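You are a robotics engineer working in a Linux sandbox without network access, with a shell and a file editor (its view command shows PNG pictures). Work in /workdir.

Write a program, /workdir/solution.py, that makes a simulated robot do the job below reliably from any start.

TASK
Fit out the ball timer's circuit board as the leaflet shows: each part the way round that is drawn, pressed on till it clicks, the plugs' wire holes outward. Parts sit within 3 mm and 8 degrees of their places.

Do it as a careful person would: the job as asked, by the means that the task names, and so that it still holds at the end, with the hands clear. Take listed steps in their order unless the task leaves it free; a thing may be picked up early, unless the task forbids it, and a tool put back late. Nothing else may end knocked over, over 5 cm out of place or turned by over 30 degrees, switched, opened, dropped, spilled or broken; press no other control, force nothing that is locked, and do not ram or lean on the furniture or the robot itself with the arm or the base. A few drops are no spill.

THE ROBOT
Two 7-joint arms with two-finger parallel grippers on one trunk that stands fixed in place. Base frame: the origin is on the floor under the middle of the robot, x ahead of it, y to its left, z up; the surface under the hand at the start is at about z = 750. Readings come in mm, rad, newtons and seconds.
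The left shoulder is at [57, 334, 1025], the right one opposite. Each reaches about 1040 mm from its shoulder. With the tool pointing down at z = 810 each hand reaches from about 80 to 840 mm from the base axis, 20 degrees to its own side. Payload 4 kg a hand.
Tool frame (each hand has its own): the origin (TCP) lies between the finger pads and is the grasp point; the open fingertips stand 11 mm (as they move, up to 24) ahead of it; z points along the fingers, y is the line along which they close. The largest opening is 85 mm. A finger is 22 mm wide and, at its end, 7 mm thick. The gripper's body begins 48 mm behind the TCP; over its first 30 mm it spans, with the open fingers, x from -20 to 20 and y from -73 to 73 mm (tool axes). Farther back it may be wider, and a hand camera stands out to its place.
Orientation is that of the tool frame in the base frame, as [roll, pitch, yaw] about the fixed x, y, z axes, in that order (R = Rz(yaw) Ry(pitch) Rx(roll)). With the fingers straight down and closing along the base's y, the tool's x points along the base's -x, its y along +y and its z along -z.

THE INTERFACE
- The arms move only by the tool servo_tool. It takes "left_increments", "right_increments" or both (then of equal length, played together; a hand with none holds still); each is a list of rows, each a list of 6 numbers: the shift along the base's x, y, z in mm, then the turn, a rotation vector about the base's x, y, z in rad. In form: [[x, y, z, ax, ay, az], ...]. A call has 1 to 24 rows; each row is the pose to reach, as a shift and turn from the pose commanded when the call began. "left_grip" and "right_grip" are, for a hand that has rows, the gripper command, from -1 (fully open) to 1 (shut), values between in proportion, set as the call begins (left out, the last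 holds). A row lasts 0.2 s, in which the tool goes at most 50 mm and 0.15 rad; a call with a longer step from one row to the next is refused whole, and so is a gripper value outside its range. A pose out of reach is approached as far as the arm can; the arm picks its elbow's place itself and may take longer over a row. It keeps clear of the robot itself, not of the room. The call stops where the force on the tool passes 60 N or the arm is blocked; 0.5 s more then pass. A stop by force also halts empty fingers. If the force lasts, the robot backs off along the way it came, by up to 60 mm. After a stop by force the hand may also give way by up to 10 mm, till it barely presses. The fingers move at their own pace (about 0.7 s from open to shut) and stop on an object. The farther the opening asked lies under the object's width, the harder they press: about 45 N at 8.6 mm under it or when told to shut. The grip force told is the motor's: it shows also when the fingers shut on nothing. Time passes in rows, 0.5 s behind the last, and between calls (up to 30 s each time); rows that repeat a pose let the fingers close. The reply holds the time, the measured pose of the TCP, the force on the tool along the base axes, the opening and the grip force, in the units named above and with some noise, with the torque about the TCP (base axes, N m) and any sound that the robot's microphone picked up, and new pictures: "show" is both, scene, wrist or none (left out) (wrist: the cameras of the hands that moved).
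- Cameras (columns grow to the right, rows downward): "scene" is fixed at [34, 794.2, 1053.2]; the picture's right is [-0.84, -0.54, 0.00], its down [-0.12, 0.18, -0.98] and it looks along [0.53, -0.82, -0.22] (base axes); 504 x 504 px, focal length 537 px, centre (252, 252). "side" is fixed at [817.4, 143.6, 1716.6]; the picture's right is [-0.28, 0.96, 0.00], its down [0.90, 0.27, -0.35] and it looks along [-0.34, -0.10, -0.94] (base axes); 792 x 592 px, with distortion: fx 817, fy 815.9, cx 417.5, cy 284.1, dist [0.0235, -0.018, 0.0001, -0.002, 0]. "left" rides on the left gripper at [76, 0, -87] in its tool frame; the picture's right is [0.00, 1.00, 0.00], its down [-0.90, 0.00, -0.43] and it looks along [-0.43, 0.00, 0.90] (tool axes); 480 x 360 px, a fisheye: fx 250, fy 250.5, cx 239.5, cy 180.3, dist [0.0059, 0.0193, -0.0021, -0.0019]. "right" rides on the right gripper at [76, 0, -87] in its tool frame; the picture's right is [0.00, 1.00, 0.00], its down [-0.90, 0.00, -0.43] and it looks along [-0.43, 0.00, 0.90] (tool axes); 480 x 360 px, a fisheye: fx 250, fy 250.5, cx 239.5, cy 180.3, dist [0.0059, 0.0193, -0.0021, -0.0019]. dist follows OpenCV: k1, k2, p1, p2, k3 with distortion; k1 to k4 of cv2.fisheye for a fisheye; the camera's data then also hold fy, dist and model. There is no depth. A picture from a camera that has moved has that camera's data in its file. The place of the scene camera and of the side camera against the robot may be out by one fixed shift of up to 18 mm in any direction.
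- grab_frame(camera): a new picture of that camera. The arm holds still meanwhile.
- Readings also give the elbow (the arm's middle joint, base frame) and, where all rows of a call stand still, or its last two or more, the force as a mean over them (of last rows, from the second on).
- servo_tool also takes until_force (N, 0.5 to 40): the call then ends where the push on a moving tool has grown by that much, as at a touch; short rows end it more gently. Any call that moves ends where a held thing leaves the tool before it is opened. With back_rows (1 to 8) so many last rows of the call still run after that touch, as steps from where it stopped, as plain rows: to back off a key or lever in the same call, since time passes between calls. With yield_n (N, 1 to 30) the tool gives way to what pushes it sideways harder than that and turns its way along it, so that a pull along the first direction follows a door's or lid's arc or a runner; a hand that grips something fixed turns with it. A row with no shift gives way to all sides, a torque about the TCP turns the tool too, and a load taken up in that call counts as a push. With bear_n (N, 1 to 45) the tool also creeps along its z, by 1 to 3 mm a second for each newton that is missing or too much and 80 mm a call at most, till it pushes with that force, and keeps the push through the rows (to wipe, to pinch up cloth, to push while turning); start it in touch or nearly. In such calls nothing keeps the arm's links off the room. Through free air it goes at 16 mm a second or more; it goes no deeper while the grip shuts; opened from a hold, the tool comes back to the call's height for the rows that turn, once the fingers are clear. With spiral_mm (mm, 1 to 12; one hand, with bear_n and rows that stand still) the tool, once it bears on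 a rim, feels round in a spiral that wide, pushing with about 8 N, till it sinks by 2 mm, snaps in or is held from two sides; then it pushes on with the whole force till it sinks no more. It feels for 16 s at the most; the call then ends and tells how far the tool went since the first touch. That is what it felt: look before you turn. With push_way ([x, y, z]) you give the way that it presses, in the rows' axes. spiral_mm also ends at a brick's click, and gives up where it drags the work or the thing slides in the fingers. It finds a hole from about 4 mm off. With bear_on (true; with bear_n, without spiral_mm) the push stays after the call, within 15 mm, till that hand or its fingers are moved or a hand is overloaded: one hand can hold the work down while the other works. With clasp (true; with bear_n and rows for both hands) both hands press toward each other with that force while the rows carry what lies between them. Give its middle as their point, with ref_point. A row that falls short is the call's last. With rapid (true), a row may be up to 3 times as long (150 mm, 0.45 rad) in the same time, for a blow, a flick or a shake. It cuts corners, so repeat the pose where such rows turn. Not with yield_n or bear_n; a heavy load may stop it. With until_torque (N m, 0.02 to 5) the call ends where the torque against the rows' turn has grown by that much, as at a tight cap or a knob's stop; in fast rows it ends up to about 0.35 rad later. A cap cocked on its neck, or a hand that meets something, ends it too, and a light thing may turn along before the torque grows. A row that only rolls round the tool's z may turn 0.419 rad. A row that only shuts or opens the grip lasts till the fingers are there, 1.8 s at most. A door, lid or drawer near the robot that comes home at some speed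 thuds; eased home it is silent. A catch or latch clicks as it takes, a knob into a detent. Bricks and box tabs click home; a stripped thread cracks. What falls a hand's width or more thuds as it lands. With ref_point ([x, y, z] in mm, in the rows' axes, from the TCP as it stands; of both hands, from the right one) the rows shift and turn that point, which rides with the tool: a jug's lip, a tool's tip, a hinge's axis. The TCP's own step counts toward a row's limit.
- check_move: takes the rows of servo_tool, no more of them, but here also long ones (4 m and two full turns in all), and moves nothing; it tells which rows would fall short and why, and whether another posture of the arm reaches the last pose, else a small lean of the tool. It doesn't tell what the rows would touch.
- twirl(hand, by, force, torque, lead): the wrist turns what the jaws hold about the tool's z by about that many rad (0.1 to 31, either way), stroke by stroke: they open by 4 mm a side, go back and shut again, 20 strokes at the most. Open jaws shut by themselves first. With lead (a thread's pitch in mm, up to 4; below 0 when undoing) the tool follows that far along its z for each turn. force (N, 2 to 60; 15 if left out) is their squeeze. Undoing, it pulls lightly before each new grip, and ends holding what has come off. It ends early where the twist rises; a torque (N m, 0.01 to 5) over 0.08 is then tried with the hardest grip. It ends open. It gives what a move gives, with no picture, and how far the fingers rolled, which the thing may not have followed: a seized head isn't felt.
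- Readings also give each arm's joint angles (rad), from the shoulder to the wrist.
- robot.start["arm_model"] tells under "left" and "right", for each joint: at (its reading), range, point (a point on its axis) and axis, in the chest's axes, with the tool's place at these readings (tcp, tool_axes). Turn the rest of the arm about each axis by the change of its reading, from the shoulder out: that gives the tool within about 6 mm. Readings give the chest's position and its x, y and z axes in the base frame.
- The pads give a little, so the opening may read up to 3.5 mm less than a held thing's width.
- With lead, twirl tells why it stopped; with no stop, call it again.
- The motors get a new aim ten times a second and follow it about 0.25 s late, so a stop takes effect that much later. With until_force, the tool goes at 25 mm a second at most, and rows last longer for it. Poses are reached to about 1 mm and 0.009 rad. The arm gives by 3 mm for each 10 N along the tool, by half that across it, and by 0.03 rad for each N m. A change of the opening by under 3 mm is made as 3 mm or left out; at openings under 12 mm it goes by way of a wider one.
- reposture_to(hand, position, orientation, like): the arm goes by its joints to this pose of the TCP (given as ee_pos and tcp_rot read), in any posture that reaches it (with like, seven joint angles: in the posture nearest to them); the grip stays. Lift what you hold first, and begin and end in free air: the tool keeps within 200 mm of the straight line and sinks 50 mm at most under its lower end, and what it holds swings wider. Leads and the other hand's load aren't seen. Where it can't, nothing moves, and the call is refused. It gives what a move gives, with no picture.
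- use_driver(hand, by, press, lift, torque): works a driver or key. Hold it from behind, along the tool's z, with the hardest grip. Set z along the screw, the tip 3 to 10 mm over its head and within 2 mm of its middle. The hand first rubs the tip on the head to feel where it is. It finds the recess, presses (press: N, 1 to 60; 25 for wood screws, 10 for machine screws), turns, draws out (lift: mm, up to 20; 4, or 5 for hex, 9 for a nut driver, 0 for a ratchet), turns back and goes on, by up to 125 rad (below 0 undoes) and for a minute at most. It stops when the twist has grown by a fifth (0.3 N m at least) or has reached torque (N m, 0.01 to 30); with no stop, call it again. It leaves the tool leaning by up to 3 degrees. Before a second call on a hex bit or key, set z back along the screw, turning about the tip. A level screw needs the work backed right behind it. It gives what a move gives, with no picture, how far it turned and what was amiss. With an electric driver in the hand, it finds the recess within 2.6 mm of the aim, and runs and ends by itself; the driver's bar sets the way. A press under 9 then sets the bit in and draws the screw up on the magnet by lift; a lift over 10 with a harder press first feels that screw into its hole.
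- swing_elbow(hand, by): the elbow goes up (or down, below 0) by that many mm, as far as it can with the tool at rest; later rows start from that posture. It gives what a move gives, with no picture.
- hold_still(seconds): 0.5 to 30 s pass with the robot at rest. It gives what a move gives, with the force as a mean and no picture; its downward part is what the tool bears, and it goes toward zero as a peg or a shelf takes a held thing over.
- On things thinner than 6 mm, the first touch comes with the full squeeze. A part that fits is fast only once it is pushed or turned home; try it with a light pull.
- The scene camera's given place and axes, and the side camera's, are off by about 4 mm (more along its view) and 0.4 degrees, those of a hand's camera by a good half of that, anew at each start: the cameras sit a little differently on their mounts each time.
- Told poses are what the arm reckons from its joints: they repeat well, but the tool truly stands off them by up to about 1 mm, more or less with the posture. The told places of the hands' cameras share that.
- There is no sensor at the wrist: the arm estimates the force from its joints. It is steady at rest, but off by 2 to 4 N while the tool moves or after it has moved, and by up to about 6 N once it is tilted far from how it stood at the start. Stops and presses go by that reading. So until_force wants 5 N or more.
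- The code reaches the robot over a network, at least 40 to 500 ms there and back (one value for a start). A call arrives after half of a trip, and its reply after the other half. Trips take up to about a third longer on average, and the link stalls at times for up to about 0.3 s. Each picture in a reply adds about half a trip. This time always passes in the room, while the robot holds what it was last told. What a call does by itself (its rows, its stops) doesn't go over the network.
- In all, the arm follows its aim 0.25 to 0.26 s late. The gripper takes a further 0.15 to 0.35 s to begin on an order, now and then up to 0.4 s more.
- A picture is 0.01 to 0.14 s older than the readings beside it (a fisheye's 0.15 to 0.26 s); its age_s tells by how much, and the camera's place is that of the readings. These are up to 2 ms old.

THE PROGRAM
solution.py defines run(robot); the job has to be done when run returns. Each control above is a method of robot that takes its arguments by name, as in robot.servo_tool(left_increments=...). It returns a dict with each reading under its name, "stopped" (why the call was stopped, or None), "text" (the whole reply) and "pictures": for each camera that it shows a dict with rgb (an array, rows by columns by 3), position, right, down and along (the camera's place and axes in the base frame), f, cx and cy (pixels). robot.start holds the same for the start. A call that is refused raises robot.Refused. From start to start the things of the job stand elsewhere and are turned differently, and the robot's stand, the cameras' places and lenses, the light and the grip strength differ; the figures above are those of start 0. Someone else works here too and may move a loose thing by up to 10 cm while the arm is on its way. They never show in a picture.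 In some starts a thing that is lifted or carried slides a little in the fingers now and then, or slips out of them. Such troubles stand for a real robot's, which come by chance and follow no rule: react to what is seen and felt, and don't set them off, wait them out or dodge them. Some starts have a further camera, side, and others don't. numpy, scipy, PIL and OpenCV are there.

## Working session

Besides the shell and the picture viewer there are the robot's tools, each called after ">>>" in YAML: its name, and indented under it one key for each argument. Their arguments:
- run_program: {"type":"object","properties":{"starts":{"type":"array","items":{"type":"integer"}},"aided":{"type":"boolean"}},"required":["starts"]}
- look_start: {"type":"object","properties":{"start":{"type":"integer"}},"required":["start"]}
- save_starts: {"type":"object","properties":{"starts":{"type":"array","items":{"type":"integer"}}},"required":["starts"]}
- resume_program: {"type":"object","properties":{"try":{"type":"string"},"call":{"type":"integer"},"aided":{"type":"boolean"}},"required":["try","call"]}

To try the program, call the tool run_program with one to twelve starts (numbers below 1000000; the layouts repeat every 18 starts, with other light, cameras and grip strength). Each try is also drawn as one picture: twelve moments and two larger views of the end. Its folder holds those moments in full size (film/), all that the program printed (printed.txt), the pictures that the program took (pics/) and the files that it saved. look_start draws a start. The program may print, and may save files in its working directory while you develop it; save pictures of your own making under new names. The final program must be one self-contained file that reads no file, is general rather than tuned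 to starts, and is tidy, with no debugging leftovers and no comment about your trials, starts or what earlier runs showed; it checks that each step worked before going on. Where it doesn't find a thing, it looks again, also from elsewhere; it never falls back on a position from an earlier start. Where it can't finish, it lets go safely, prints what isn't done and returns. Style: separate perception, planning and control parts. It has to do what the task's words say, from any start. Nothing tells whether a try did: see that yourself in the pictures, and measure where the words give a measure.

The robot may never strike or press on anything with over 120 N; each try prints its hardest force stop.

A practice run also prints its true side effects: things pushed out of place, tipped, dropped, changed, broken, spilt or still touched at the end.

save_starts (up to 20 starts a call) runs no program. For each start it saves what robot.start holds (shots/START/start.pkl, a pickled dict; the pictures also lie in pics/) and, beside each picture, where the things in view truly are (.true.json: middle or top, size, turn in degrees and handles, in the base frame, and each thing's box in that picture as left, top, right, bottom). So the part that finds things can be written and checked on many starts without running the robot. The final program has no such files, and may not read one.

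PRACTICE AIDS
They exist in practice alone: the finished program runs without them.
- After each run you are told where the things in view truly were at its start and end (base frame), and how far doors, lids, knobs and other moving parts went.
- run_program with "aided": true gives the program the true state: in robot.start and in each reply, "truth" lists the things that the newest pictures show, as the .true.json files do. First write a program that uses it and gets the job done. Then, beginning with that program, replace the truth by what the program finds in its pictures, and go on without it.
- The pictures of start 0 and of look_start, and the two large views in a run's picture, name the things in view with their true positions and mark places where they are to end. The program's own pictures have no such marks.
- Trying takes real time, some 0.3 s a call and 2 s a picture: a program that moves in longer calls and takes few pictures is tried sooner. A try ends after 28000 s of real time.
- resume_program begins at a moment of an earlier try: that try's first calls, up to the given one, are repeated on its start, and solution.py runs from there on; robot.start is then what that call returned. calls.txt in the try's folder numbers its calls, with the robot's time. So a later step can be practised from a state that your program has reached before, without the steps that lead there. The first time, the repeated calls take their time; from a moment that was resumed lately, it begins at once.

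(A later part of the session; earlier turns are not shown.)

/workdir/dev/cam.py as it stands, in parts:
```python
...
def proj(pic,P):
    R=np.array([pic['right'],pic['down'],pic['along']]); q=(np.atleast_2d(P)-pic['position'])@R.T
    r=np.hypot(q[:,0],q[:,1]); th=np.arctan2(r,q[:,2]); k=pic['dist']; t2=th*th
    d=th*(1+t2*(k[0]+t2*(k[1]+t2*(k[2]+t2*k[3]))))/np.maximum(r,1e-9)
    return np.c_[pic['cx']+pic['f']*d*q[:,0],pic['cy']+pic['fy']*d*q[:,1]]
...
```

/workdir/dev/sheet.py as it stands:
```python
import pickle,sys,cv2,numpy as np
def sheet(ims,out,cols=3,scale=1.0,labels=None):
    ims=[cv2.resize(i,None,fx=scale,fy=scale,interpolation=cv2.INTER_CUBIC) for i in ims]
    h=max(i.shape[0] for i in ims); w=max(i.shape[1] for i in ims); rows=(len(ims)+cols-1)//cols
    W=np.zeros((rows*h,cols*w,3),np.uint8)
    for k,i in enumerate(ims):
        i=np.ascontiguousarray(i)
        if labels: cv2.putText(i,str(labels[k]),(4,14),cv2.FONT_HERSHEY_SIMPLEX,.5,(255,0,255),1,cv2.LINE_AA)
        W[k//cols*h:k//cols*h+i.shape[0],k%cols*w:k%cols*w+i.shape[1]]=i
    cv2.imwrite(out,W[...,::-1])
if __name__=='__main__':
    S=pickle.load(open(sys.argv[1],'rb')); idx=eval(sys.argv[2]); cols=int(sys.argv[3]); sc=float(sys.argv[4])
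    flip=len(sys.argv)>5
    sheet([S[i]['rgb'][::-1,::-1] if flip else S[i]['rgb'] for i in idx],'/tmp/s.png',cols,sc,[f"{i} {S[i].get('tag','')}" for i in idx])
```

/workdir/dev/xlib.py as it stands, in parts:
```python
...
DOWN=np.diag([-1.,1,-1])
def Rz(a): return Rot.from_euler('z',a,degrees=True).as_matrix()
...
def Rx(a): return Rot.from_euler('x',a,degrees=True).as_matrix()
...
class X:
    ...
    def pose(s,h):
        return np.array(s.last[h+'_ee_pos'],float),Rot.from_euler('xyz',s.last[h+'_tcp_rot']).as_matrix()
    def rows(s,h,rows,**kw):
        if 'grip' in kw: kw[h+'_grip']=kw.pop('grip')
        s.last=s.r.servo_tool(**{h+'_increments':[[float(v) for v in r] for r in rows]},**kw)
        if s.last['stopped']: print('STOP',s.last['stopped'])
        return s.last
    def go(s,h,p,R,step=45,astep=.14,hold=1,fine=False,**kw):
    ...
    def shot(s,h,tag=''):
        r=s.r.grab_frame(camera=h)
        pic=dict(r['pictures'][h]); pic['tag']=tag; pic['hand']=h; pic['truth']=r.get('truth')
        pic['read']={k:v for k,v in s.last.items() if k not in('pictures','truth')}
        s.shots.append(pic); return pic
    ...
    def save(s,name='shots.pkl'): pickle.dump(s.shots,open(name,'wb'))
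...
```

View /tmp/s.png

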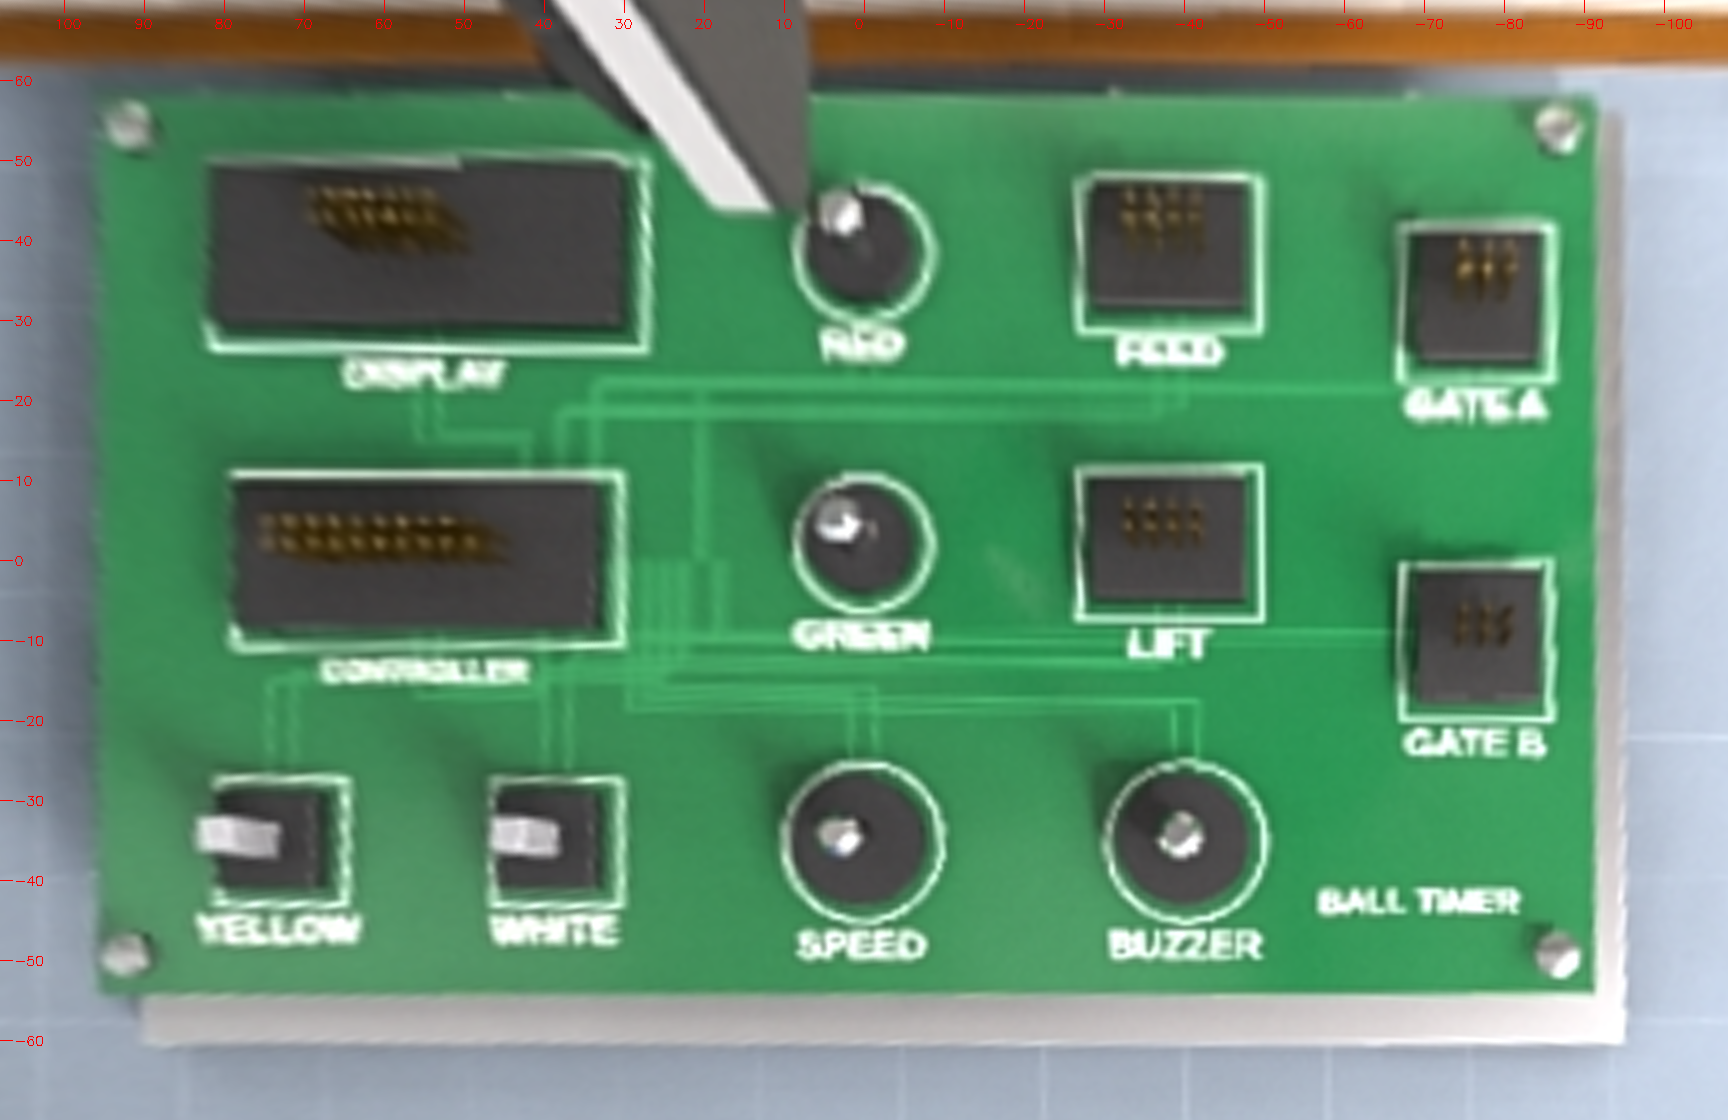

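View /workdir/runs/004_start0/film.png

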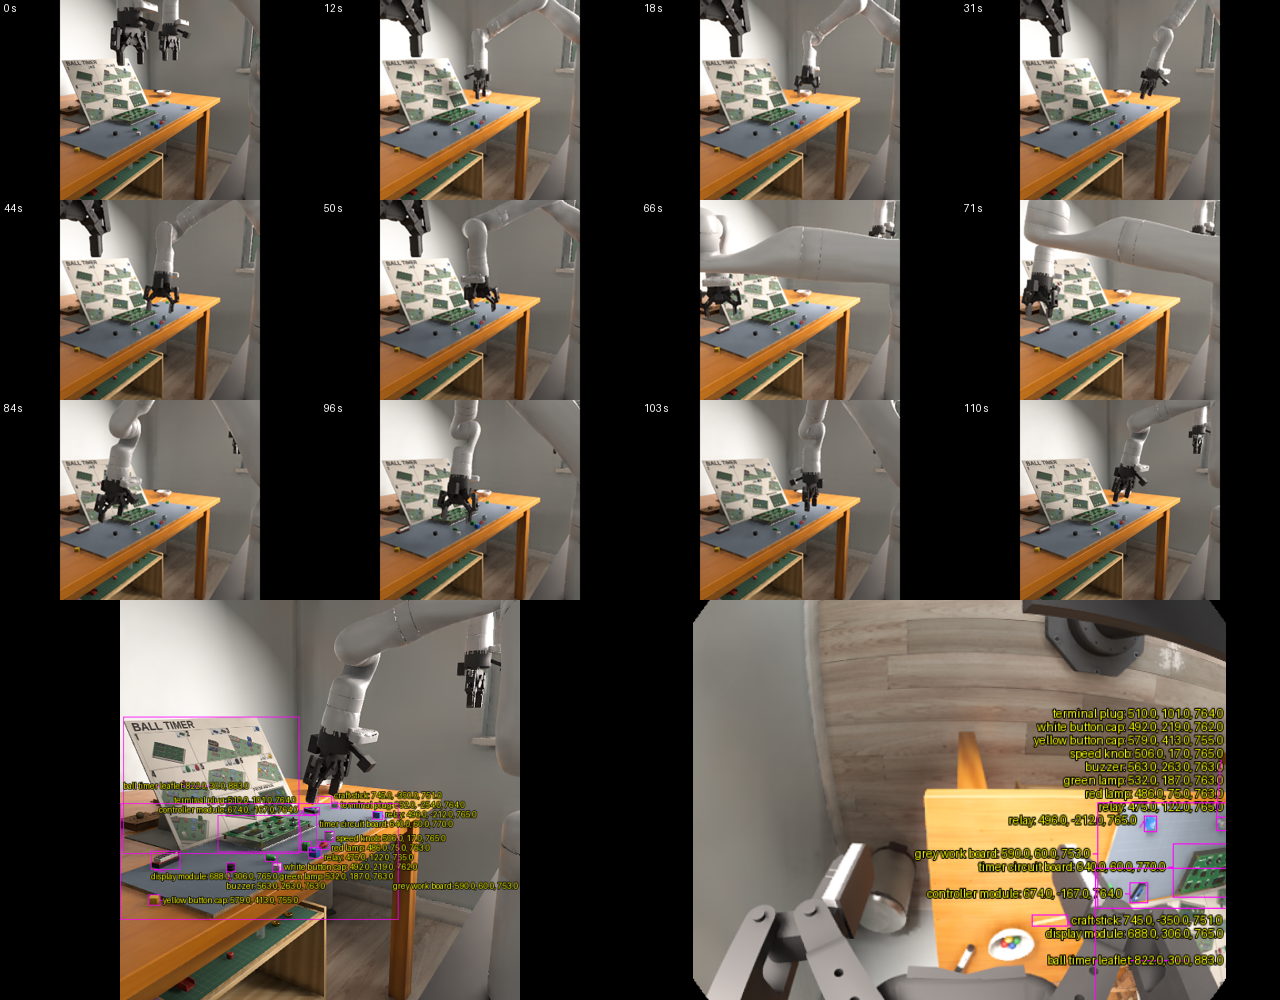

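```bash
cd /workdir && cat > dev/fitboard.py <<'EOF'
from dev.cam import *
from scipy.optimize import least_squares
from scipy.spatial.transform import Rotation as Rot
from scipy.ndimage import map_coordinates
S=pickle.load(open('runs/003_start0/shots.pkl','rb'))[7:]
# name: x,y,hx,hy (hy None => circle)
SO=dict(disp=(36,52,12,27),ctrl=(-2,52,11,24.5),red=(36,-2,8.5,None),green=(0,-2,8.5,None),feed=(36,-40.3,9.6,11.4),lift=(0,-40.3,9.6,11.4),ga=(30.3,-78.8,9.8,9.4),gb=(-12,-78.8,9.8,9.4),yel=(-37,70.5,8,8),wh=(-37,36,8,8),speed=(-37,-2,10,None),buzz=(-37,-42.5,10,None))
G=np.array([[a,b,c,d or c] for a,b,c,d in SO.values()]); circ=[v[3] is None for v in SO.values()]
I=[];U=[];N=[]
for i in range(12):
    if circ[i]:
        for a in np.linspace(0,2*np.pi,32,endpoint=False): I.append(i);U.append((np.cos(a),np.sin(a)));N.append(U[-1])
    else:
        for s in (-1,1):
            for t in np.linspace(-.8,.8,int(G[i,3])): I.append(i);U.append((s,t));N.append((s,0))
            for t in np.linspace(-.8,.8,int(G[i,2])): I.append(i);U.append((t,s));N.append((0,s))
I=np.array(I);U=np.array(U);N=np.c_[np.array(N),np.zeros(len(N))]; circ=np.array(circ)
def cam(p,he,dp):
    R=np.array([p['right'],p['down'],p['along']]); q=dict(p)
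    q['position']=p['position']+R.T@he[:3]+dp; R=Rot.from_rotvec(he[3:]/100).as_matrix()@R; q['right'],q['down'],q['along']=R; return q
def pts(x):
    g=x[7:55].reshape(12,4).copy(); g[circ,3]=g[circ,2]
    return np.c_[640+g[I,0]+g[I,2]*U[:,0],60+g[I,1]+g[I,3]*U[:,1],np.full(len(I),x[6])]
x=np.r_[np.zeros(6),772,(G+[2,2,0,0]).ravel(),np.zeros(3*len(S))]
W=[p['rgb'].min(2).astype(float) for p in S]
for it,rng in enumerate([3,2.5,2,1.5,1.5,1.5]):
    obs=[]; P=pts(x)
    for k,p in enumerate(S):
        c=cam(p,x[:6],x[55+3*k:58+3*k]); uv=proj(c,P); T=np.c_[-N[:,1],N[:,0],N[:,2]]
        t=proj(c,P+.1*T)-uv; n=np.c_[t[:,1],-t[:,0]]; n/=np.linalg.norm(n,axis=1)[:,None]
        s=np.arange(-rng*2-1.5,rng*2+1.6,.25); q=uv[:,None]+s[None,:,None]*n[:,None]
        pr=map_coordinates(W[k],[q[...,1],q[...,0]],order=3,mode='nearest'); rid=pr[:,6:-6]-np.maximum(pr[:,:-12],pr[:,12:])
        rid2=pr[:,6:-6]-(pr[:,:-12]+pr[:,12:])/2
        j=rid2.argmax(1); v=c['position']-P; v/=np.linalg.norm(v,axis=1)[:,None]
        ok=(rid[np.arange(len(j)),j]>25)&(uv[:,1]<215+0*uv[:,0])&(uv[:,0]>20)&(uv[:,0]<460)&(uv[:,1]>5)&((v*N).sum(1)/v[:,2]>-.25)
        obs.append((ok,uv+s[6:-6][j,None]*n,n))
    def res(x):
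        P=pts(x); r=[]
        for k,p in enumerate(S):
            ok,m,n=obs[k]; r.append(((proj(cam(p,x[:6],x[55+3*k:58+3*k]),P[ok])-m[ok])*n[ok]).sum(1))
        return np.concatenate(r+[x[:3]/2,x[3:6]/.4,x[55:]/.3,(x[7:55].reshape(12,4)[:,2:]-G[:,2:]).ravel()*.1])
    o=least_squares(res,x,loss='soft_l1',f_scale=.3); x=o.x
    print(len(o.fun),np.median(abs(o.fun)),x[:7])
for n,g in zip(SO,x[7:55].reshape(12,4)): print(n,g)
print(x[55:].reshape(-1,3))
pickle.dump([cam(p,x[:6],x[55+3*k:58+3*k]) for k,p in enumerate(S)],open('/tmp/boardviews.pkl','wb'))
EOF
python3 dev/fitboard.py
```

```text
2726 0.22552274463679373 [ -1.13  -1.52  -0.84  -0.11   0.37  -0.11 773.46]
2763 0.22306856984648676 [ -1.19  -1.21  -1.19  -0.15   0.42  -0.19 773.87]
2761 0.2406978271328731 [ -1.16  -1.16  -1.29  -0.14   0.38  -0.14 773.95]
2773 0.2367495494554753 [ -1.09  -1.25  -1.42  -0.06   0.38  -0.16 774.06]
2767 0.24293335575127453 [ -1.11  -1.25  -1.48  -0.05   0.36  -0.12 774.08]
2768 0.23890081893621867 [ -1.12  -1.21  -1.56  -0.05   0.35  -0.17 774.17]
disp [36.35 52.08 12.04 26.86]
ctrl [-1.97 52.3  10.57 23.95]
red [36.02 -1.95  8.18  8.5 ]
green [ 0.14 -1.83  8.28  8.5 ]
feed [ 36.23 -39.83   9.56  11.15]
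lift [  0.28 -39.92   9.52  11.32]
ga [ 29.95 -77.98   9.73   9.27]
gb [-11.8  -77.89  10.16   9.3 ]
yel [-36.81  70.53   7.75   7.96]
wh [-36.86  36.37   7.8    7.9 ]
speed [-36.96  -1.72   9.73  10.  ]
buzz [-37.05 -41.82   9.78  10.  ]
[[-0.11 -0.35 -0.16]
 [-0.46  0.87 -0.07]
 [-0.18 -0.39  0.03]
 [ 0.01 -0.36 -0.21]
 [ 0.01  0.05  0.59]
 [ 0.47 -0.33  0.62]
 [-0.13  0.42  0.07]
 [-0.02  0.36 -0.03]
 [ 0.08  0.62  0.1 ]
 [ 0.18 -0.04 -0.07]
 [ 0.3  -0.01 -0.03]]
```

```bash
cd /workdir && cat >> dev/xlib.py <<'EOF'
SOCK=dict(disp=(36,52),ctrl=(-2,52),red=(36,-2),green=(0,-2),feed=(36,-40),lift=(0,-40),ga=(30,-78),gb=(-12,-78),yel=(-37,70),wh=(-37,36),speed=(-37,-2),buzz=(-37,-42))
def G(gap): return float(np.clip(1-2*gap/85,-1,1))
def info(x,h,tag):
    r=x.last; extra=[l for l in r['text'].split('\n') if not l.startswith(('t:','left','right','chest'))]
    print(tag,r[h+'_ee_pos'],'F',r[h+'_wrist_force'],'gap',r[h+'_finger_gap'],r[h+'_grip_force'],'t',r['t'],extra)
def grip(x,h,gap): x.rows(h,[[0]*6],grip=G(gap))
def tru(pic,name):
    print('   truth',[(t['centre'],t.get('yaw'),t.get('tilt'),t.get('foot_top_z')) for t in pic['truth'] if t['name']==name])
EOF
cat > dev/e4.py <<'EOF'
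def run(robot):
    x=X(robot); h='right'
    x.go('left',[350,560,1050],DOWN)
    x.go(h,[560,-150,800],DOWN,grip=1,fine=True)
    x.shot(h,'closed')
    for gap in (0,20,50):
        grip(x,h,gap); info(x,h,'gap')
        x.go(h,[560,-150,788],DOWN)
        x.rows(h,[[0,0,-k*1.,0,0,0] for k in range(1,15)],until_force=5); info(x,h,'touch'); 
        x.last=robot.hold_still(seconds=.5); info(x,h,'still')
        x.go(h,[560,-150,800],DOWN)
    print(x.last['text'])
    # relay
    grip(x,h,30)
    R=Rz(3-90)@DOWN
    x.go(h,[496,-212,820],R); x.go(h,[496,-212,757+3+24],R,fine=True); info(x,h,'at'); x.shot(h,'before')
    grip(x,h,0); info(x,h,'gripped')
    x.go(h,[496,-212,830],R); info(x,h,'up'); tru(x.shot(h,'inhand'),'relay')
    R=Rz(-180)@DOWN
    R=DOWN
    s=np.array([640,60])+SOCK['lift']
    x.go(h,[*s,830],R); x.go(h,[*s,783+3+27],R,fine=True); info(x,h,'over'); tru(x.shot(h,'over'),'relay')
    for k in range(14):
        x.rows(h,[[0,0,-1.5,0,0,0]]*3); info(x,h,'down')
        if x.last[h+'_wrist_force'][2]>35: break
    tru(x.shot(h,'in'),'relay')
    x.go(h,x.pose(h)[0]+[0,0,8],R); info(x,h,'relax')
    grip(x,h,30); x.go(h,[*s,850],R); tru(x.shot(h,'after'),'relay')
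    x.save()
EOF
cat dev/xlib.py dev/e4.py > solution.py
```

```text
(no output)
```

>>> run_program:
  starts: [0]
  aided: true

```text
start 0: the program ran to its end; ended at 63 s after 50 calls; force stops 0; side effects: none; picture: runs/005_start0/film.png
truly, at the start (base frame, mm): display module middle [688.0, 306.0, 765.0], turned 96.0 degrees; controller module middle [674.0, -167.0, 764.0], turned -12.0 degrees; relay middle [475.0, 122.0, 765.0], turned 175.0 degrees; relay middle [496.0, -212.0, 765.0], turned 3.0 degrees; red lamp middle [486.0, 75.0, 763.0], turned 31.0 degrees; green lamp middle [532.0, 187.0, 763.0], turned -94.0 degrees; buzzer middle [563.0, 263.0, 763.0], turned 162.0 degrees; speed knob middle [506.0, 17.0, 765.0], turned -92.0 degrees; yellow button cap middle [579.0, 413.0, 755.0], turned 38.0 degrees; white button cap middle [492.0, 219.0, 762.0], turned -159.0 degrees; terminal plug middle [510.0, 101.0, 764.0], turned -83.0 degrees; terminal plug middle [652.0, -254.0, 764.0], turned 42.0 degrees; grey work board middle [590.0, 60.0, 753.0], turned -90.0 degrees; timer circuit board middle [640.0, 60.0, 770.0], turned -90.0 degrees; ball timer leaflet middle [822.0, 30.0, 883.0], turned -90.0 degrees; craft stick middle [745.0, -350.0, 751.0], turned -78.0 degrees
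truly, at the end (base frame, mm): display module middle [688.0, 306.0, 765.0], turned 96.0 degrees; controller module middle [675.0, -167.0, 764.0], turned -12.0 degrees; relay middle [475.0, 122.0, 765.0], turned 175.0 degrees; relay middle [656.0, 20.0, 784.0], turned 119.0 degrees; red lamp middle [486.0, 75.0, 763.0], turned 31.0 degrees; green lamp middle [532.0, 188.0, 763.0], turned -94.0 degrees; buzzer middle [563.0, 263.0, 763.0], turned 162.0 degrees; speed knob middle [506.0, 17.0, 765.0], turned -92.0 degrees; yellow button cap middle [579.0, 413.0, 755.0], turned 38.0 degrees; white button cap middle [492.0, 219.0, 762.0], turned -159.0 degrees; terminal plug middle [510.0, 101.0, 764.0], turned -83.0 degrees; terminal plug middle [652.0, -254.0, 764.0], turned 42.0 degrees; timer circuit board middle [640.0, 60.0, 770.0], turned -90.0 degrees; grey work board middle [590.0, 60.0, 753.0], turned -90.0 degrees; ball timer leaflet middle [822.0, 30.0, 883.0], turned -90.0 degrees; wooden ball middle [974.0, 157.0, 778.0], turned -90.0 degrees
tcp_rot: [-3.14, 0.0, -3.141]
left_wrist_force: [-1.0, 0.3, -0.9]
left_ft_torque: [-0.23, -0.3, 0.06]
left_finger_gap: 85.2
left_grip_force: 0.0
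left_joint angles: [-1.578, 0.803, -1.794, 1.646, 0.782, 1.677, 2.939]
left_elbow: [45.0, 628.0, 1321.1]
right_ee_pos: [560.1, -150.0, 800.5]
right_tcp_rot: [3.14, 0.007, 3.141]
right_wrist_force: [-0.5, 1.3, -0.3]
right_ft_torque: [-0.42, -0.08, 0.1]
right_finger_gap: 49.9
right_grip_force: 0.0
right_joint angles: [0.091, 0.841, -0.44, 1.513, 0.428, 0.878, 2.466]
right_elbow: [370.8, -308.1, 1307.1]
right joints allow a turn about the tool's z of: [6.283, -1.047]
chest position: [-0.1, -0.1, 1024.6]
chest axes: [[1.0, 0.0, 0.0], [0.0, 1.0, 0.0], [0.0, 0.0, 1.0]]
at [495.6, -211.8, 784.3] F [-0.1, 0.4, -1.8] gap 30.0 0.0 t 33.7 []
gripped [495.5, -211.8, 784.3] F [0.1, 0.3, -1.7] gap 18.7 45.1 t 35.4 []
up [496.2, -211.8, 830.0] F [-0.7, 0.9, 0.0] gap 18.7 44.8 t 36.7 []
   truth [([475.0, 122.0, 765.0], 175.0, 0, [757.0, 773.0]), ([497.0, -212.0, 811.0], 3.0, 1, [803.0, 819.0])]
over [639.9, 19.8, 813.1] F [-0.9, 0.1, -0.2] gap 18.7 44.6 t 41.9 []
   truth [([475.0, 122.0, 765.0], 175.0, 0, [757.0, 773.0]), ([641.0, 21.0, 794.0], 90.0, 1, [786.0, 802.0])]
down [640.3, 20.5, 811.2] F [-0.8, -0.6, 1.4] gap 18.7 45.2 t 43.2 []
down [640.2, 20.5, 810.3] F [-0.6, -0.5, 1.2] gap 18.7 44.5 t 44.5 []
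down [640.4, 20.6, 810.3] F [-1.2, -0.9, 3.8] gap 18.7 44.9 t 45.7 []
down [640.3, 20.6, 810.2] F [-2.0, -1.4, 5.1] gap 18.7 44.7 t 46.9 []
down [640.3, 20.6, 810.2] F [-3.0, -2.1, 7.7] gap 18.7 44.7 t 48.1 []
down [640.3, 20.6, 810.2] F [-3.4, -2.3, 9.1] gap 18.7 45.0 t 49.3 []
down [640.3, 20.7, 810.1] F [-4.4, -2.9, 11.7] gap 18.7 45.0 t 50.5 []
down [640.3, 20.7, 810.1] F [-4.8, -3.2, 12.9] gap 18.7 44.9 t 51.7 []
down [640.3, 20.8, 810.1] F [-5.3, -3.5, 14.3] gap 18.7 44.6 t 52.9 []
down [640.3, 20.8, 810.1] F [-6.2, -4.3, 17.0] gap 18.7 44.5 t 54.1 []
down [640.3, 20.8, 810.0] F [-6.8, -4.6, 18.2] gap 18.7 44.8 t 55.3 []
down [640.4, 20.8, 810.0] F [-7.7, -5.2, 20.9] gap 18.7 45.1 t 56.5 []
down [640.4, 20.9, 810.0] F [-8.3, -5.6, 22.3] gap 18.7 45.2 t 57.7 []
down [640.5, 20.9, 810.0] F [-9.2, -6.2, 24.9] gap 18.7 45.0 t 58.9 []
   truth [([475.0, 122.0, 765.0], 175.0, 0, [757.0, 773.0]), ([642.0, 22.0, 791.0], 90.0, 1, [783.0, 799.0])]
relax [640.4, 20.7, 810.0] F [-4.2, -2.2, 13.5] gap 18.7 44.7 t 60.0 []
   truth [([475.0, 122.0, 765.0], 175.0, 0, [757.0, 773.0]), ([656.0, 20.0, 784.0], 119.0, 97, [775.0, 793.0])]
```

```bash
cd /workdir; head -12 runs/005_start0/printed.txt; python3 dev/sheet.py runs/005_start0/shots.pkl "[0,1,2,3,4,5]" 3 1.3 f
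```

```text
gap [559.7, -150.0, 800.2] F [0.3, 0.5, -0.3] gap 0.0 33.1 t 6.2 []
STOP stopped in row 12 (right hand): the force on the tool changed by as much as was asked; the commanded pose now lies on the row's line, as far along as the tool got
touch [561.0, -150.3, 780.5] F [-0.9, 0.2, -0.5] gap 0.0 32.9 t 10.2 ["stopped in row 12 (right hand): the force on the tool changed by as much as was asked; the commanded pose now lies on the row's line, as far along as the tool got"]
still [561.1, -150.2, 780.5] F [-1.0, 0.2, -0.8] gap 0.0 33.9 t 11.3 []
gap [559.4, -149.6, 800.6] F [-1.9, 0.3, -1.7] gap 19.9 0.0 t 13.5 []
STOP stopped in row 11 (right hand): the force on the tool changed by as much as was asked; the commanded pose now lies on the row's line, as far along as the tool got
touch [560.0, -150.0, 780.8] F [-1.8, 0.5, -1.1] gap 19.9 0.2 t 17.4 ["stopped in row 11 (right hand): the force on the tool changed by as much as was asked; the commanded pose now lies on the row's line, as far along as the tool got"]
still [560.1, -149.9, 780.8] F [-1.9, 0.6, -1.8] gap 19.9 0.0 t 18.5 []
gap [559.5, -150.9, 799.7] F [-0.8, 0.7, -0.8] gap 49.9 0.0 t 20.9 []
STOP stopped in row 14 (right hand): the force on the tool changed by as much as was asked; the commanded pose now lies on the row's line, as far along as the tool got
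touch [560.3, -149.5, 777.6] F [-0.3, -0.2, -0.3] gap 49.9 0.1 t 25.4 ["stopped in row 14 (right hand): the force on the tool changed by as much as was asked; the commanded pose now lies on the row's line, as far along as the tool got"]
still [560.5, -149.5, 777.6] F [-0.1, 0.0, -0.7] gap 49.9 0.0 t 26.5 []
```

View /tmp/s.png

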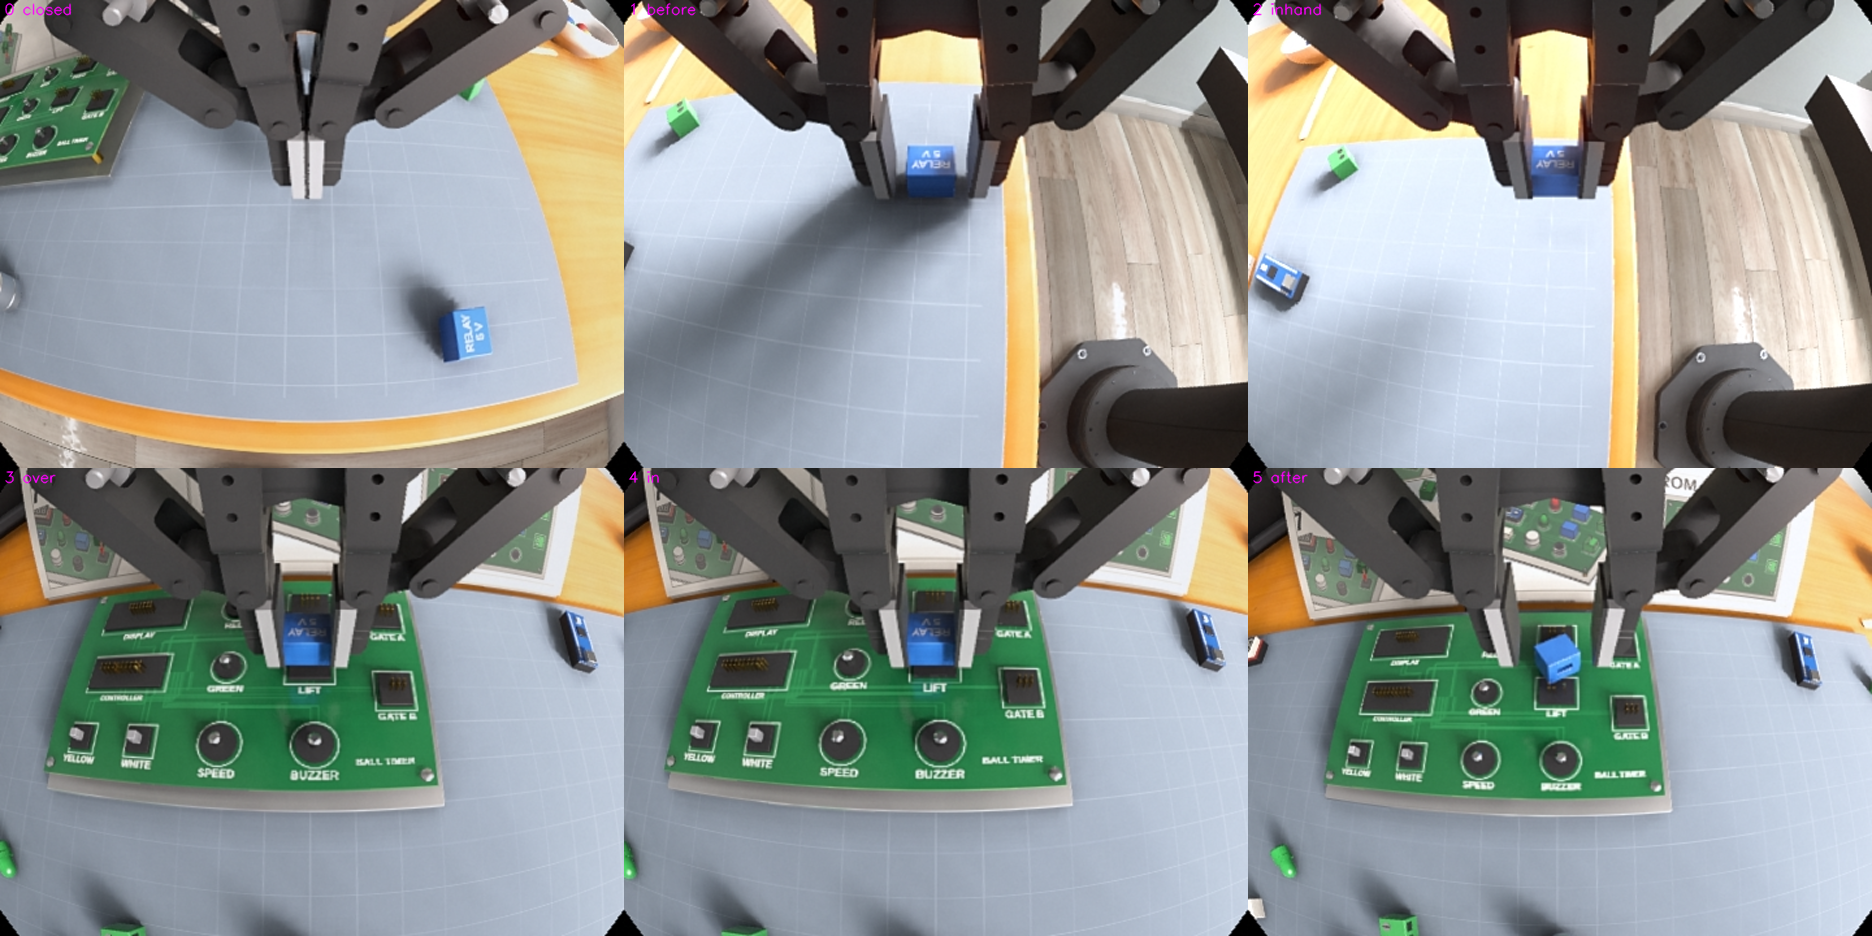

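```bash
cd /workdir; sed -n 24,34p runs/005_start0/calls.txt; cat > dev/e5.py <<'EOF'
def run(robot):
    x=X(robot); h='right'
    print(robot.start.keys())
    x.last=robot.hold_still(seconds=.5); info(x,h,'start')
    R=DOWN
    s=np.array([640,60])+SOCK['lift']
    x.rows(h,[[0]*6]*2,bear_n=25,spiral_mm=4); info(x,h,'spiral')
    tru(x.shot(h,'in'),'relay')
    x.last=robot.hold_still(seconds=.5); info(x,h,'still')
    x.rows(h,[[0]*6]*10,bear_n=35); info(x,h,'bear')
    tru(x.shot(h,'in'),'relay')
    x.rows(h,[[0,0,k*.5,0,0,0] for k in range(1,21)],until_force=8); info(x,h,'pull')
    tru(x.shot(h,'in'),'relay')
    grip(x,h,30); x.go(h,[*s,850],R); tru(x.shot(h,'after'),'relay')
    x.save()
EOF
cat dev/xlib.py dev/e5.py > solution.py
```

```text
24 33.8 s grab_frame
25 35.4 s servo_tool
26 36.7 s servo_tool
27 36.8 s grab_frame
28 39.9 s servo_tool
29 40.9 s servo_tool
30 41.9 s servo_tool
31 42.0 s grab_frame
32 43.2 s servo_tool
33 44.5 s servo_tool
34 45.7 s servo_tool
```

>>> resume_program:
  try: "005_start0"
  call: 30
  aided: true

```text
start 0: the program ran to its end; ended at 62 s after 11 calls; force stops 0; side effects: none; picture: runs/006_start0/film.png
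truly, at the start (base frame, mm): display module middle [688.0, 306.0, 765.0], turned 96.0 degrees; controller module middle [674.0, -167.0, 764.0], turned -12.0 degrees; relay middle [475.0, 122.0, 765.0], turned 175.0 degrees; relay middle [496.0, -212.0, 765.0], turned 3.0 degrees; red lamp middle [486.0, 75.0, 763.0], turned 31.0 degrees; green lamp middle [532.0, 187.0, 763.0], turned -94.0 degrees; buzzer middle [563.0, 263.0, 763.0], turned 162.0 degrees; speed knob middle [506.0, 17.0, 765.0], turned -92.0 degrees; yellow button cap middle [579.0, 413.0, 755.0], turned 38.0 degrees; white button cap middle [492.0, 219.0, 762.0], turned -159.0 degrees; terminal plug middle [510.0, 101.0, 764.0], turned -83.0 degrees; terminal plug middle [652.0, -254.0, 764.0], turned 42.0 degrees; grey work board middle [590.0, 60.0, 753.0], turned -90.0 degrees; timer circuit board middle [640.0, 60.0, 770.0], turned -90.0 degrees; ball timer leaflet middle [822.0, 30.0, 883.0], turned -90.0 degrees; craft stick middle [745.0, -350.0, 751.0], turned -78.0 degrees
truly, at the end (base frame, mm): display module middle [688.0, 306.0, 765.0], turned 96.0 degrees; controller module middle [675.0, -167.0, 764.0], turned -12.0 degrees; relay middle [475.0, 122.0, 765.0], turned 175.0 degrees; relay middle [640.0, 20.0, 785.0], turned 90.0 degrees; red lamp middle [486.0, 75.0, 763.0], turned 31.0 degrees; green lamp middle [532.0, 188.0, 763.0], turned -94.0 degrees; buzzer middle [563.0, 263.0, 763.0], turned 162.0 degrees; speed knob middle [506.0, 17.0, 765.0], turned -92.0 degrees; yellow button cap middle [579.0, 413.0, 755.0], turned 38.0 degrees; white button cap middle [492.0, 219.0, 762.0], turned -159.0 degrees; terminal plug middle [510.0, 101.0, 764.0], turned -83.0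 degrees; terminal plug middle [652.0, -254.0, 764.0], turned 42.0 degrees; timer circuit board middle [640.0, 60.0, 770.0], turned -90.0 degrees; grey work board middle [590.0, 60.0, 753.0], turned -90.0 degrees; ball timer leaflet middle [822.0, 30.0, 883.0], turned -90.0 degrees; wooden ball middle [974.0, 157.0, 778.0], turned -90.0 degrees
dict_keys(['stopped', 'text', 't', 'left_ee_pos', 'left_tcp_rot', 'left_wrist_force', 'left_ft_torque', 'left_finger_gap', 'left_grip_force', 'left_joint angles', 'left_elbow', 'right_ee_pos', 'right_tcp_rot', 'right_wrist_force', 'right_ft_torque', 'right_finger_gap', 'right_grip_force', 'right_joint angles', 'right_elbow', "right joints allow a turn about the tool's z of", 'chest position', 'chest axes', 'truth', 'pictures', 'arm_model'])
start [639.7, 20.0, 813.0] F [-0.7, 0.1, -0.3] gap 18.7 44.2 t 43.0 []
STOP stopped in row 2 (right hand): it sank and bears again, or is held from two sides; the commanded pose is now the measured one
spiral [638.4, 19.1, 804.2] F [-0.2, -1.6, -0.2] gap 18.7 44.7 t 50.5 ['the right tool went since the first touch: [-2.2, -1.5, -6.2]', 'heard: snap', 'stopped in row 2 (right hand): it sank and bears again, or is held from two sides; the commanded pose is now the measured one']
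   truth [([475.0, 122.0, 765.0], 175.0, 0, [757.0, 773.0]), ([640.0, 20.0, 785.0], 90.0, 0, [777.0, 793.0])]
still [638.4, 19.1, 804.2] F [-0.1, -1.4, -0.3] gap 18.7 45.1 t 51.8 []
bear [638.6, 19.3, 803.9] F [-13.4, -10.2, 34.2] gap 18.7 44.7 t 54.4 []
   truth [([475.0, 122.0, 765.0], 175.0, 0, [757.0, 773.0]), ([640.0, 20.0, 785.0], 90.0, 0, [777.0, 793.0])]
pull [638.9, 19.5, 803.9] F [-8.9, -7.2, 22.2] gap 18.7 44.4 t 59.1 []
   truth [([475.0, 122.0, 765.0], 175.0, 0, [757.0, 773.0]), ([641.0, 20.0, 785.0], 90.0, 0, [777.0, 793.0])]
   truth [([475.0, 122.0, 765.0], 175.0, 0, [757.0, 773.0]), ([640.0, 20.0, 785.0], 90.0, 0, [777.0, 793.0])]
```

```bash
cd /workdir; cat > dev/swivel.py <<'EOF'
import pickle,numpy as np,sys
from scipy.spatial.transform import Rotation as Rot
np.set_printoptions(suppress=True,precision=2,linewidth=160)
def show(r,h,tag=''):
    sg=1 if h=='left' else -1
    S=np.array([60,330*sg,1025.]); R=Rot.from_euler('xyz',r[h+'_tcp_rot']).as_matrix(); W=np.array(r[h+'_ee_pos'])-309.5*R[:,2]; E=np.array(r[h+'_elbow'])
    u=(W-S)/np.linalg.norm(W-S); up=np.array([0,0,1.])-u[2]*u; up/=np.linalg.norm(up); out=np.cross(up,u)*sg
    print(f"{tag:14s}",h[0],'d %.0f az %.0f sw %.0f'%(np.linalg.norm(W-S),sg*np.degrees(np.arctan2(u[1],u[0])),np.degrees(np.arctan2((E-S)@out,(E-S)@up))),np.array(r[h+'_joint angles']),'%.0f %.0f'%(np.linalg.norm(E-S),np.linalg.norm(W-E)))
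if __name__=='__main__':
  for f in sys.argv[1:]:
    for p in pickle.load(open(f,'rb')): show(p['read'],p['hand'],p['tag'])
EOF
python3 dev/swivel.py runs/003_start0/shots.pkl runs/004_start0/shots.pkl
cat > dev/e6.py <<'EOF'
def run(robot):
    x=X(robot); h='right'
    x.go('left',[350,560,1050],DOWN)
    def chk(poses):
        p0,R0=x.pose(h)
        rows=[[*map(float,np.array(p)-p0),*map(float,Rot.from_matrix(R@R0.T).as_rotvec())] for p,R in poses]
        t=time.time(); r=robot.check_move(right_increments=rows); print(time.time()-t,{k:v for k,v in r.items() if k not in('truth',)})
    chk([([600,-200,900],DOWN)])
    chk([([600,-200,900],DOWN),([900,-200,800],DOWN),([600,-200,900],Rz(100)@DOWN)])
    chk([([600,-200,900],Rz(-90)@DOWN),([600,-200,900],Rz(-179)@DOWN),([600,-200,900],Rz(-260)@DOWN),([600,-200,800],Rx(60)@Rz(-270)@DOWN)])
    p0,R0=x.pose(h)
    r=robot.check_move(right_increments=[[0,0,0,0,0,-2],[0,0,0,0,0,-4],[0,0,0,0,0,-5]]); print(r['text'])
    r=robot.check_move(right_increments=[[0,0,0,0,0,-5]]); print(r['text'])
    x.rows(h,[[0,0,0,0,0,-.4*k] for k in range(1,11)]); print(x.last['text'])
    print(robot.grab_frame(camera='scene').keys())
EOF
cat dev/xlib.py dev/e6.py > solution.py
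```

```text
leaf -110      r d 581 az -23 sw 9 [ 0.3   0.87 -0.18  1.33  0.81  0.49  2.13] 421 314
leaf 30        r d 647 az -34 sw 12 [ 0.52  1.02 -0.2   0.99  0.77  0.74  2.09] 421 314
leaf 170       r d 733 az -43 sw 28 [ 0.74  1.4  -0.25  0.12  0.68  1.19  2.3 ] 421 314
leaf 170       r d 735 az -43 sw 63 [ 0.74  1.43 -0.25  0.02  0.68  1.24  2.35] 421 315
leaf 30        r d 698 az -32 sw 18 [ 0.48  1.06 -0.29  0.63  0.68  1.    2.34] 421 314
leaf -110      r d 636 az -21 sw 16 [ 0.23  0.87 -0.32  1.05  0.68  0.75  2.39] 420 315
leaf top       r d 735 az -29 sw 54 [ 0.5   1.23 -0.34  0.04  0.63  1.34  2.63] 421 315
board 115      r d 735 az -36 sw 56 [ 0.62  1.38 -0.41  0.04  0.41  1.72  2.5 ] 421 315
board 115      r d 735 az -36 sw 70 [ 0.62  1.39 -0.41  0.02  0.41  1.72  2.51] 421 315
board 60       r d 726 az -33 sw 23 [ 0.53  1.31 -0.31  0.31  0.3   1.54  2.52] 420 315
board 60       r d 735 az -32 sw 65 [ 0.56  1.42 -0.3   0.02  0.3   1.69  2.58] 421 314
board 5        r d 698 az -29 sw 15 [ 0.44  1.16 -0.23  0.63  0.21  1.36  2.56] 421 314
board 5        r d 735 az -27 sw 61 [ 0.47  1.42 -0.21  0.02  0.21  1.69  2.67] 421 314
boardlow 5     r d 519 az -41 sw -4 [0.8  0.77 0.14 1.6  0.58 0.45 1.93] 421 315
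boardlow 60    r d 552 az -45 sw -4 [0.86 0.83 0.12 1.46 0.56 0.54 1.9 ] 421 314
boardlow 115   r d 593 az -49 sw -2 [0.9  0.91 0.08 1.28 0.54 0.67 1.9 ] 421 314
board yaw60    r d 700 az -34 sw 102 [ 0.35  1.4  -1.82  0.6   1.68  1.85  3.07] 421 315
board yaw-25   r d 709 az -35 sw 101 [ 0.42  1.39 -1.8   0.52  1.69  1.84  1.77] 421 315
ctrl 0         r d 581 az -16 sw 18 [ 0.09  0.88 -0.37  1.33  0.52  0.77  2.5 ] 421 314
ctrl -80       r d 654 az -21 sw -1 [0.38 1.01 0.05 0.96 0.22 1.23 1.32] 421 315
ctrl -170      r d 614 az -15 sw -11 [ 0.39  0.92  0.28  1.19 -0.25  1.08  0.07] 421 314
ctrl -260      r d 643 az -9 sw -20 [ 0.35  1.    0.46  1.04 -0.67  1.26 -1.23] 421 314
plug -260      r d 611 az -1 sw -20 [ 0.24  0.94  0.47  1.21 -0.68  1.21 -1.04] 420 315
plug -170      r d 575 az -7 sw -9 [ 0.26  0.83  0.25  1.37 -0.22  0.97  0.21] 421 314
plug -80       r d 604 az -14 sw 2 [ 0.23  0.89 -0.01  1.23  0.31  1.06  1.35] 421 315
plug 0         r d 544 az -8 sw 20 [-0.11  0.82 -0.45  1.48  0.58  0.7   2.57] 421 315
relay 0        r d 401 az -18 sw 11 [ 0.07  0.56 -0.32  2.01  0.66  0.42  2.23] 421 315
relay -80      r d 474 az -23 sw -2 [0.46 0.65 0.09 1.77 0.28 0.81 1.15] 421 314
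relay -170     r d 434 az -16 sw -10 [ 0.51  0.58  0.34  1.92 -0.29  0.68  0.19] 421 315
relay -260     r d 461 az -7 sw -20 [ 0.5   0.68  0.58  1.83 -0.8   0.94 -0.86] 421 314
redlamp -260   r d 563 az -38 sw -23 [ 0.96  0.86  0.56  1.43 -0.81  0.99 -1.51] 421 314
redlamp -170   r d 571 az -45 sw -13 [ 0.98  0.83  0.34  1.39 -0.3   0.97 -0.4 ] 421 314
redlamp -80    r d 634 az -49 sw -1 [0.87 0.96 0.07 1.07 0.16 1.28 0.85] 421 314
redlamp 0      r d 552 az -48 sw 12 [ 0.7   0.81 -0.24  1.46  0.54  0.79  1.92] 421 315
disp 0         l d 573 az -2 sw 60 [-0.47  1.16 -1.18  1.34  1.25  1.13  2.35] 421 315
disp -80       l d 583 az 2 sw 95 [-0.55  1.48 -1.71  1.3   1.54  1.47  3.06] 421 315
disp -170      l d 583 az 2 sw 95 [-0.55  1.48 -1.71  1.3   1.54  1.47  3.06] 421 315
disp -260      l d 652 az -8 sw 79 [-0.25  1.37 -1.44  0.94  1.51  1.78  0.74] 421 313
buzz -260      l d 540 az -14 sw 73 [-0.35  1.26 -1.4   1.48  1.32  1.69  0.31] 420 314
buzz -170      l d 489 az -9 sw 66 [-0.51  1.15 -1.34  1.68  1.17  1.32 -1.25] 420 314
buzz -80       l d 500 az -0 sw 57 [-0.61  1.07 -1.19  1.64  0.9   0.98 -2.5 ] 421 314
buzz 0         l d 452 az -8 sw -7 [ 0.3   0.62  0.23  1.85 -0.25  0.43 -3.06] 421 315
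cap 0          l d 396 az -17 sw -15 [ 0.67  0.57  0.52  2.05 -0.58  0.38 -2.88] 421 315
cap -80        l d 435 az -7 sw 6 [ 0.01  0.6  -0.15  1.9  -0.29  0.59 -1.64] 421 315
cap -170       l d 431 az -16 sw 12 [ 0.04  0.61 -0.34  1.91  0.3   0.68 -0.72] 421 315
cap -260       l d 485 az -22 sw 26 [-0.02  0.78 -0.64  1.71  0.74  1.09  0.43] 420 314
knob -260      l d 600 az -40 sw 31 [ 0.39  0.98 -0.63  1.23  0.67  1.36  0.31] 420 314
knob -170      l d 534 az -37 sw 15 [ 0.46  0.77 -0.33  1.53  0.29  0.89 -1.07] 421 314
knob -80       l d 511 az -30 sw 4 [ 0.47  0.71 -0.07  1.63 -0.25  0.65 -2.08] 421 315
knob 0         l d 503 az -39 sw -47 [ 1.3   0.94  1.09  1.68 -0.95  0.85 -3.06] 420 315
```

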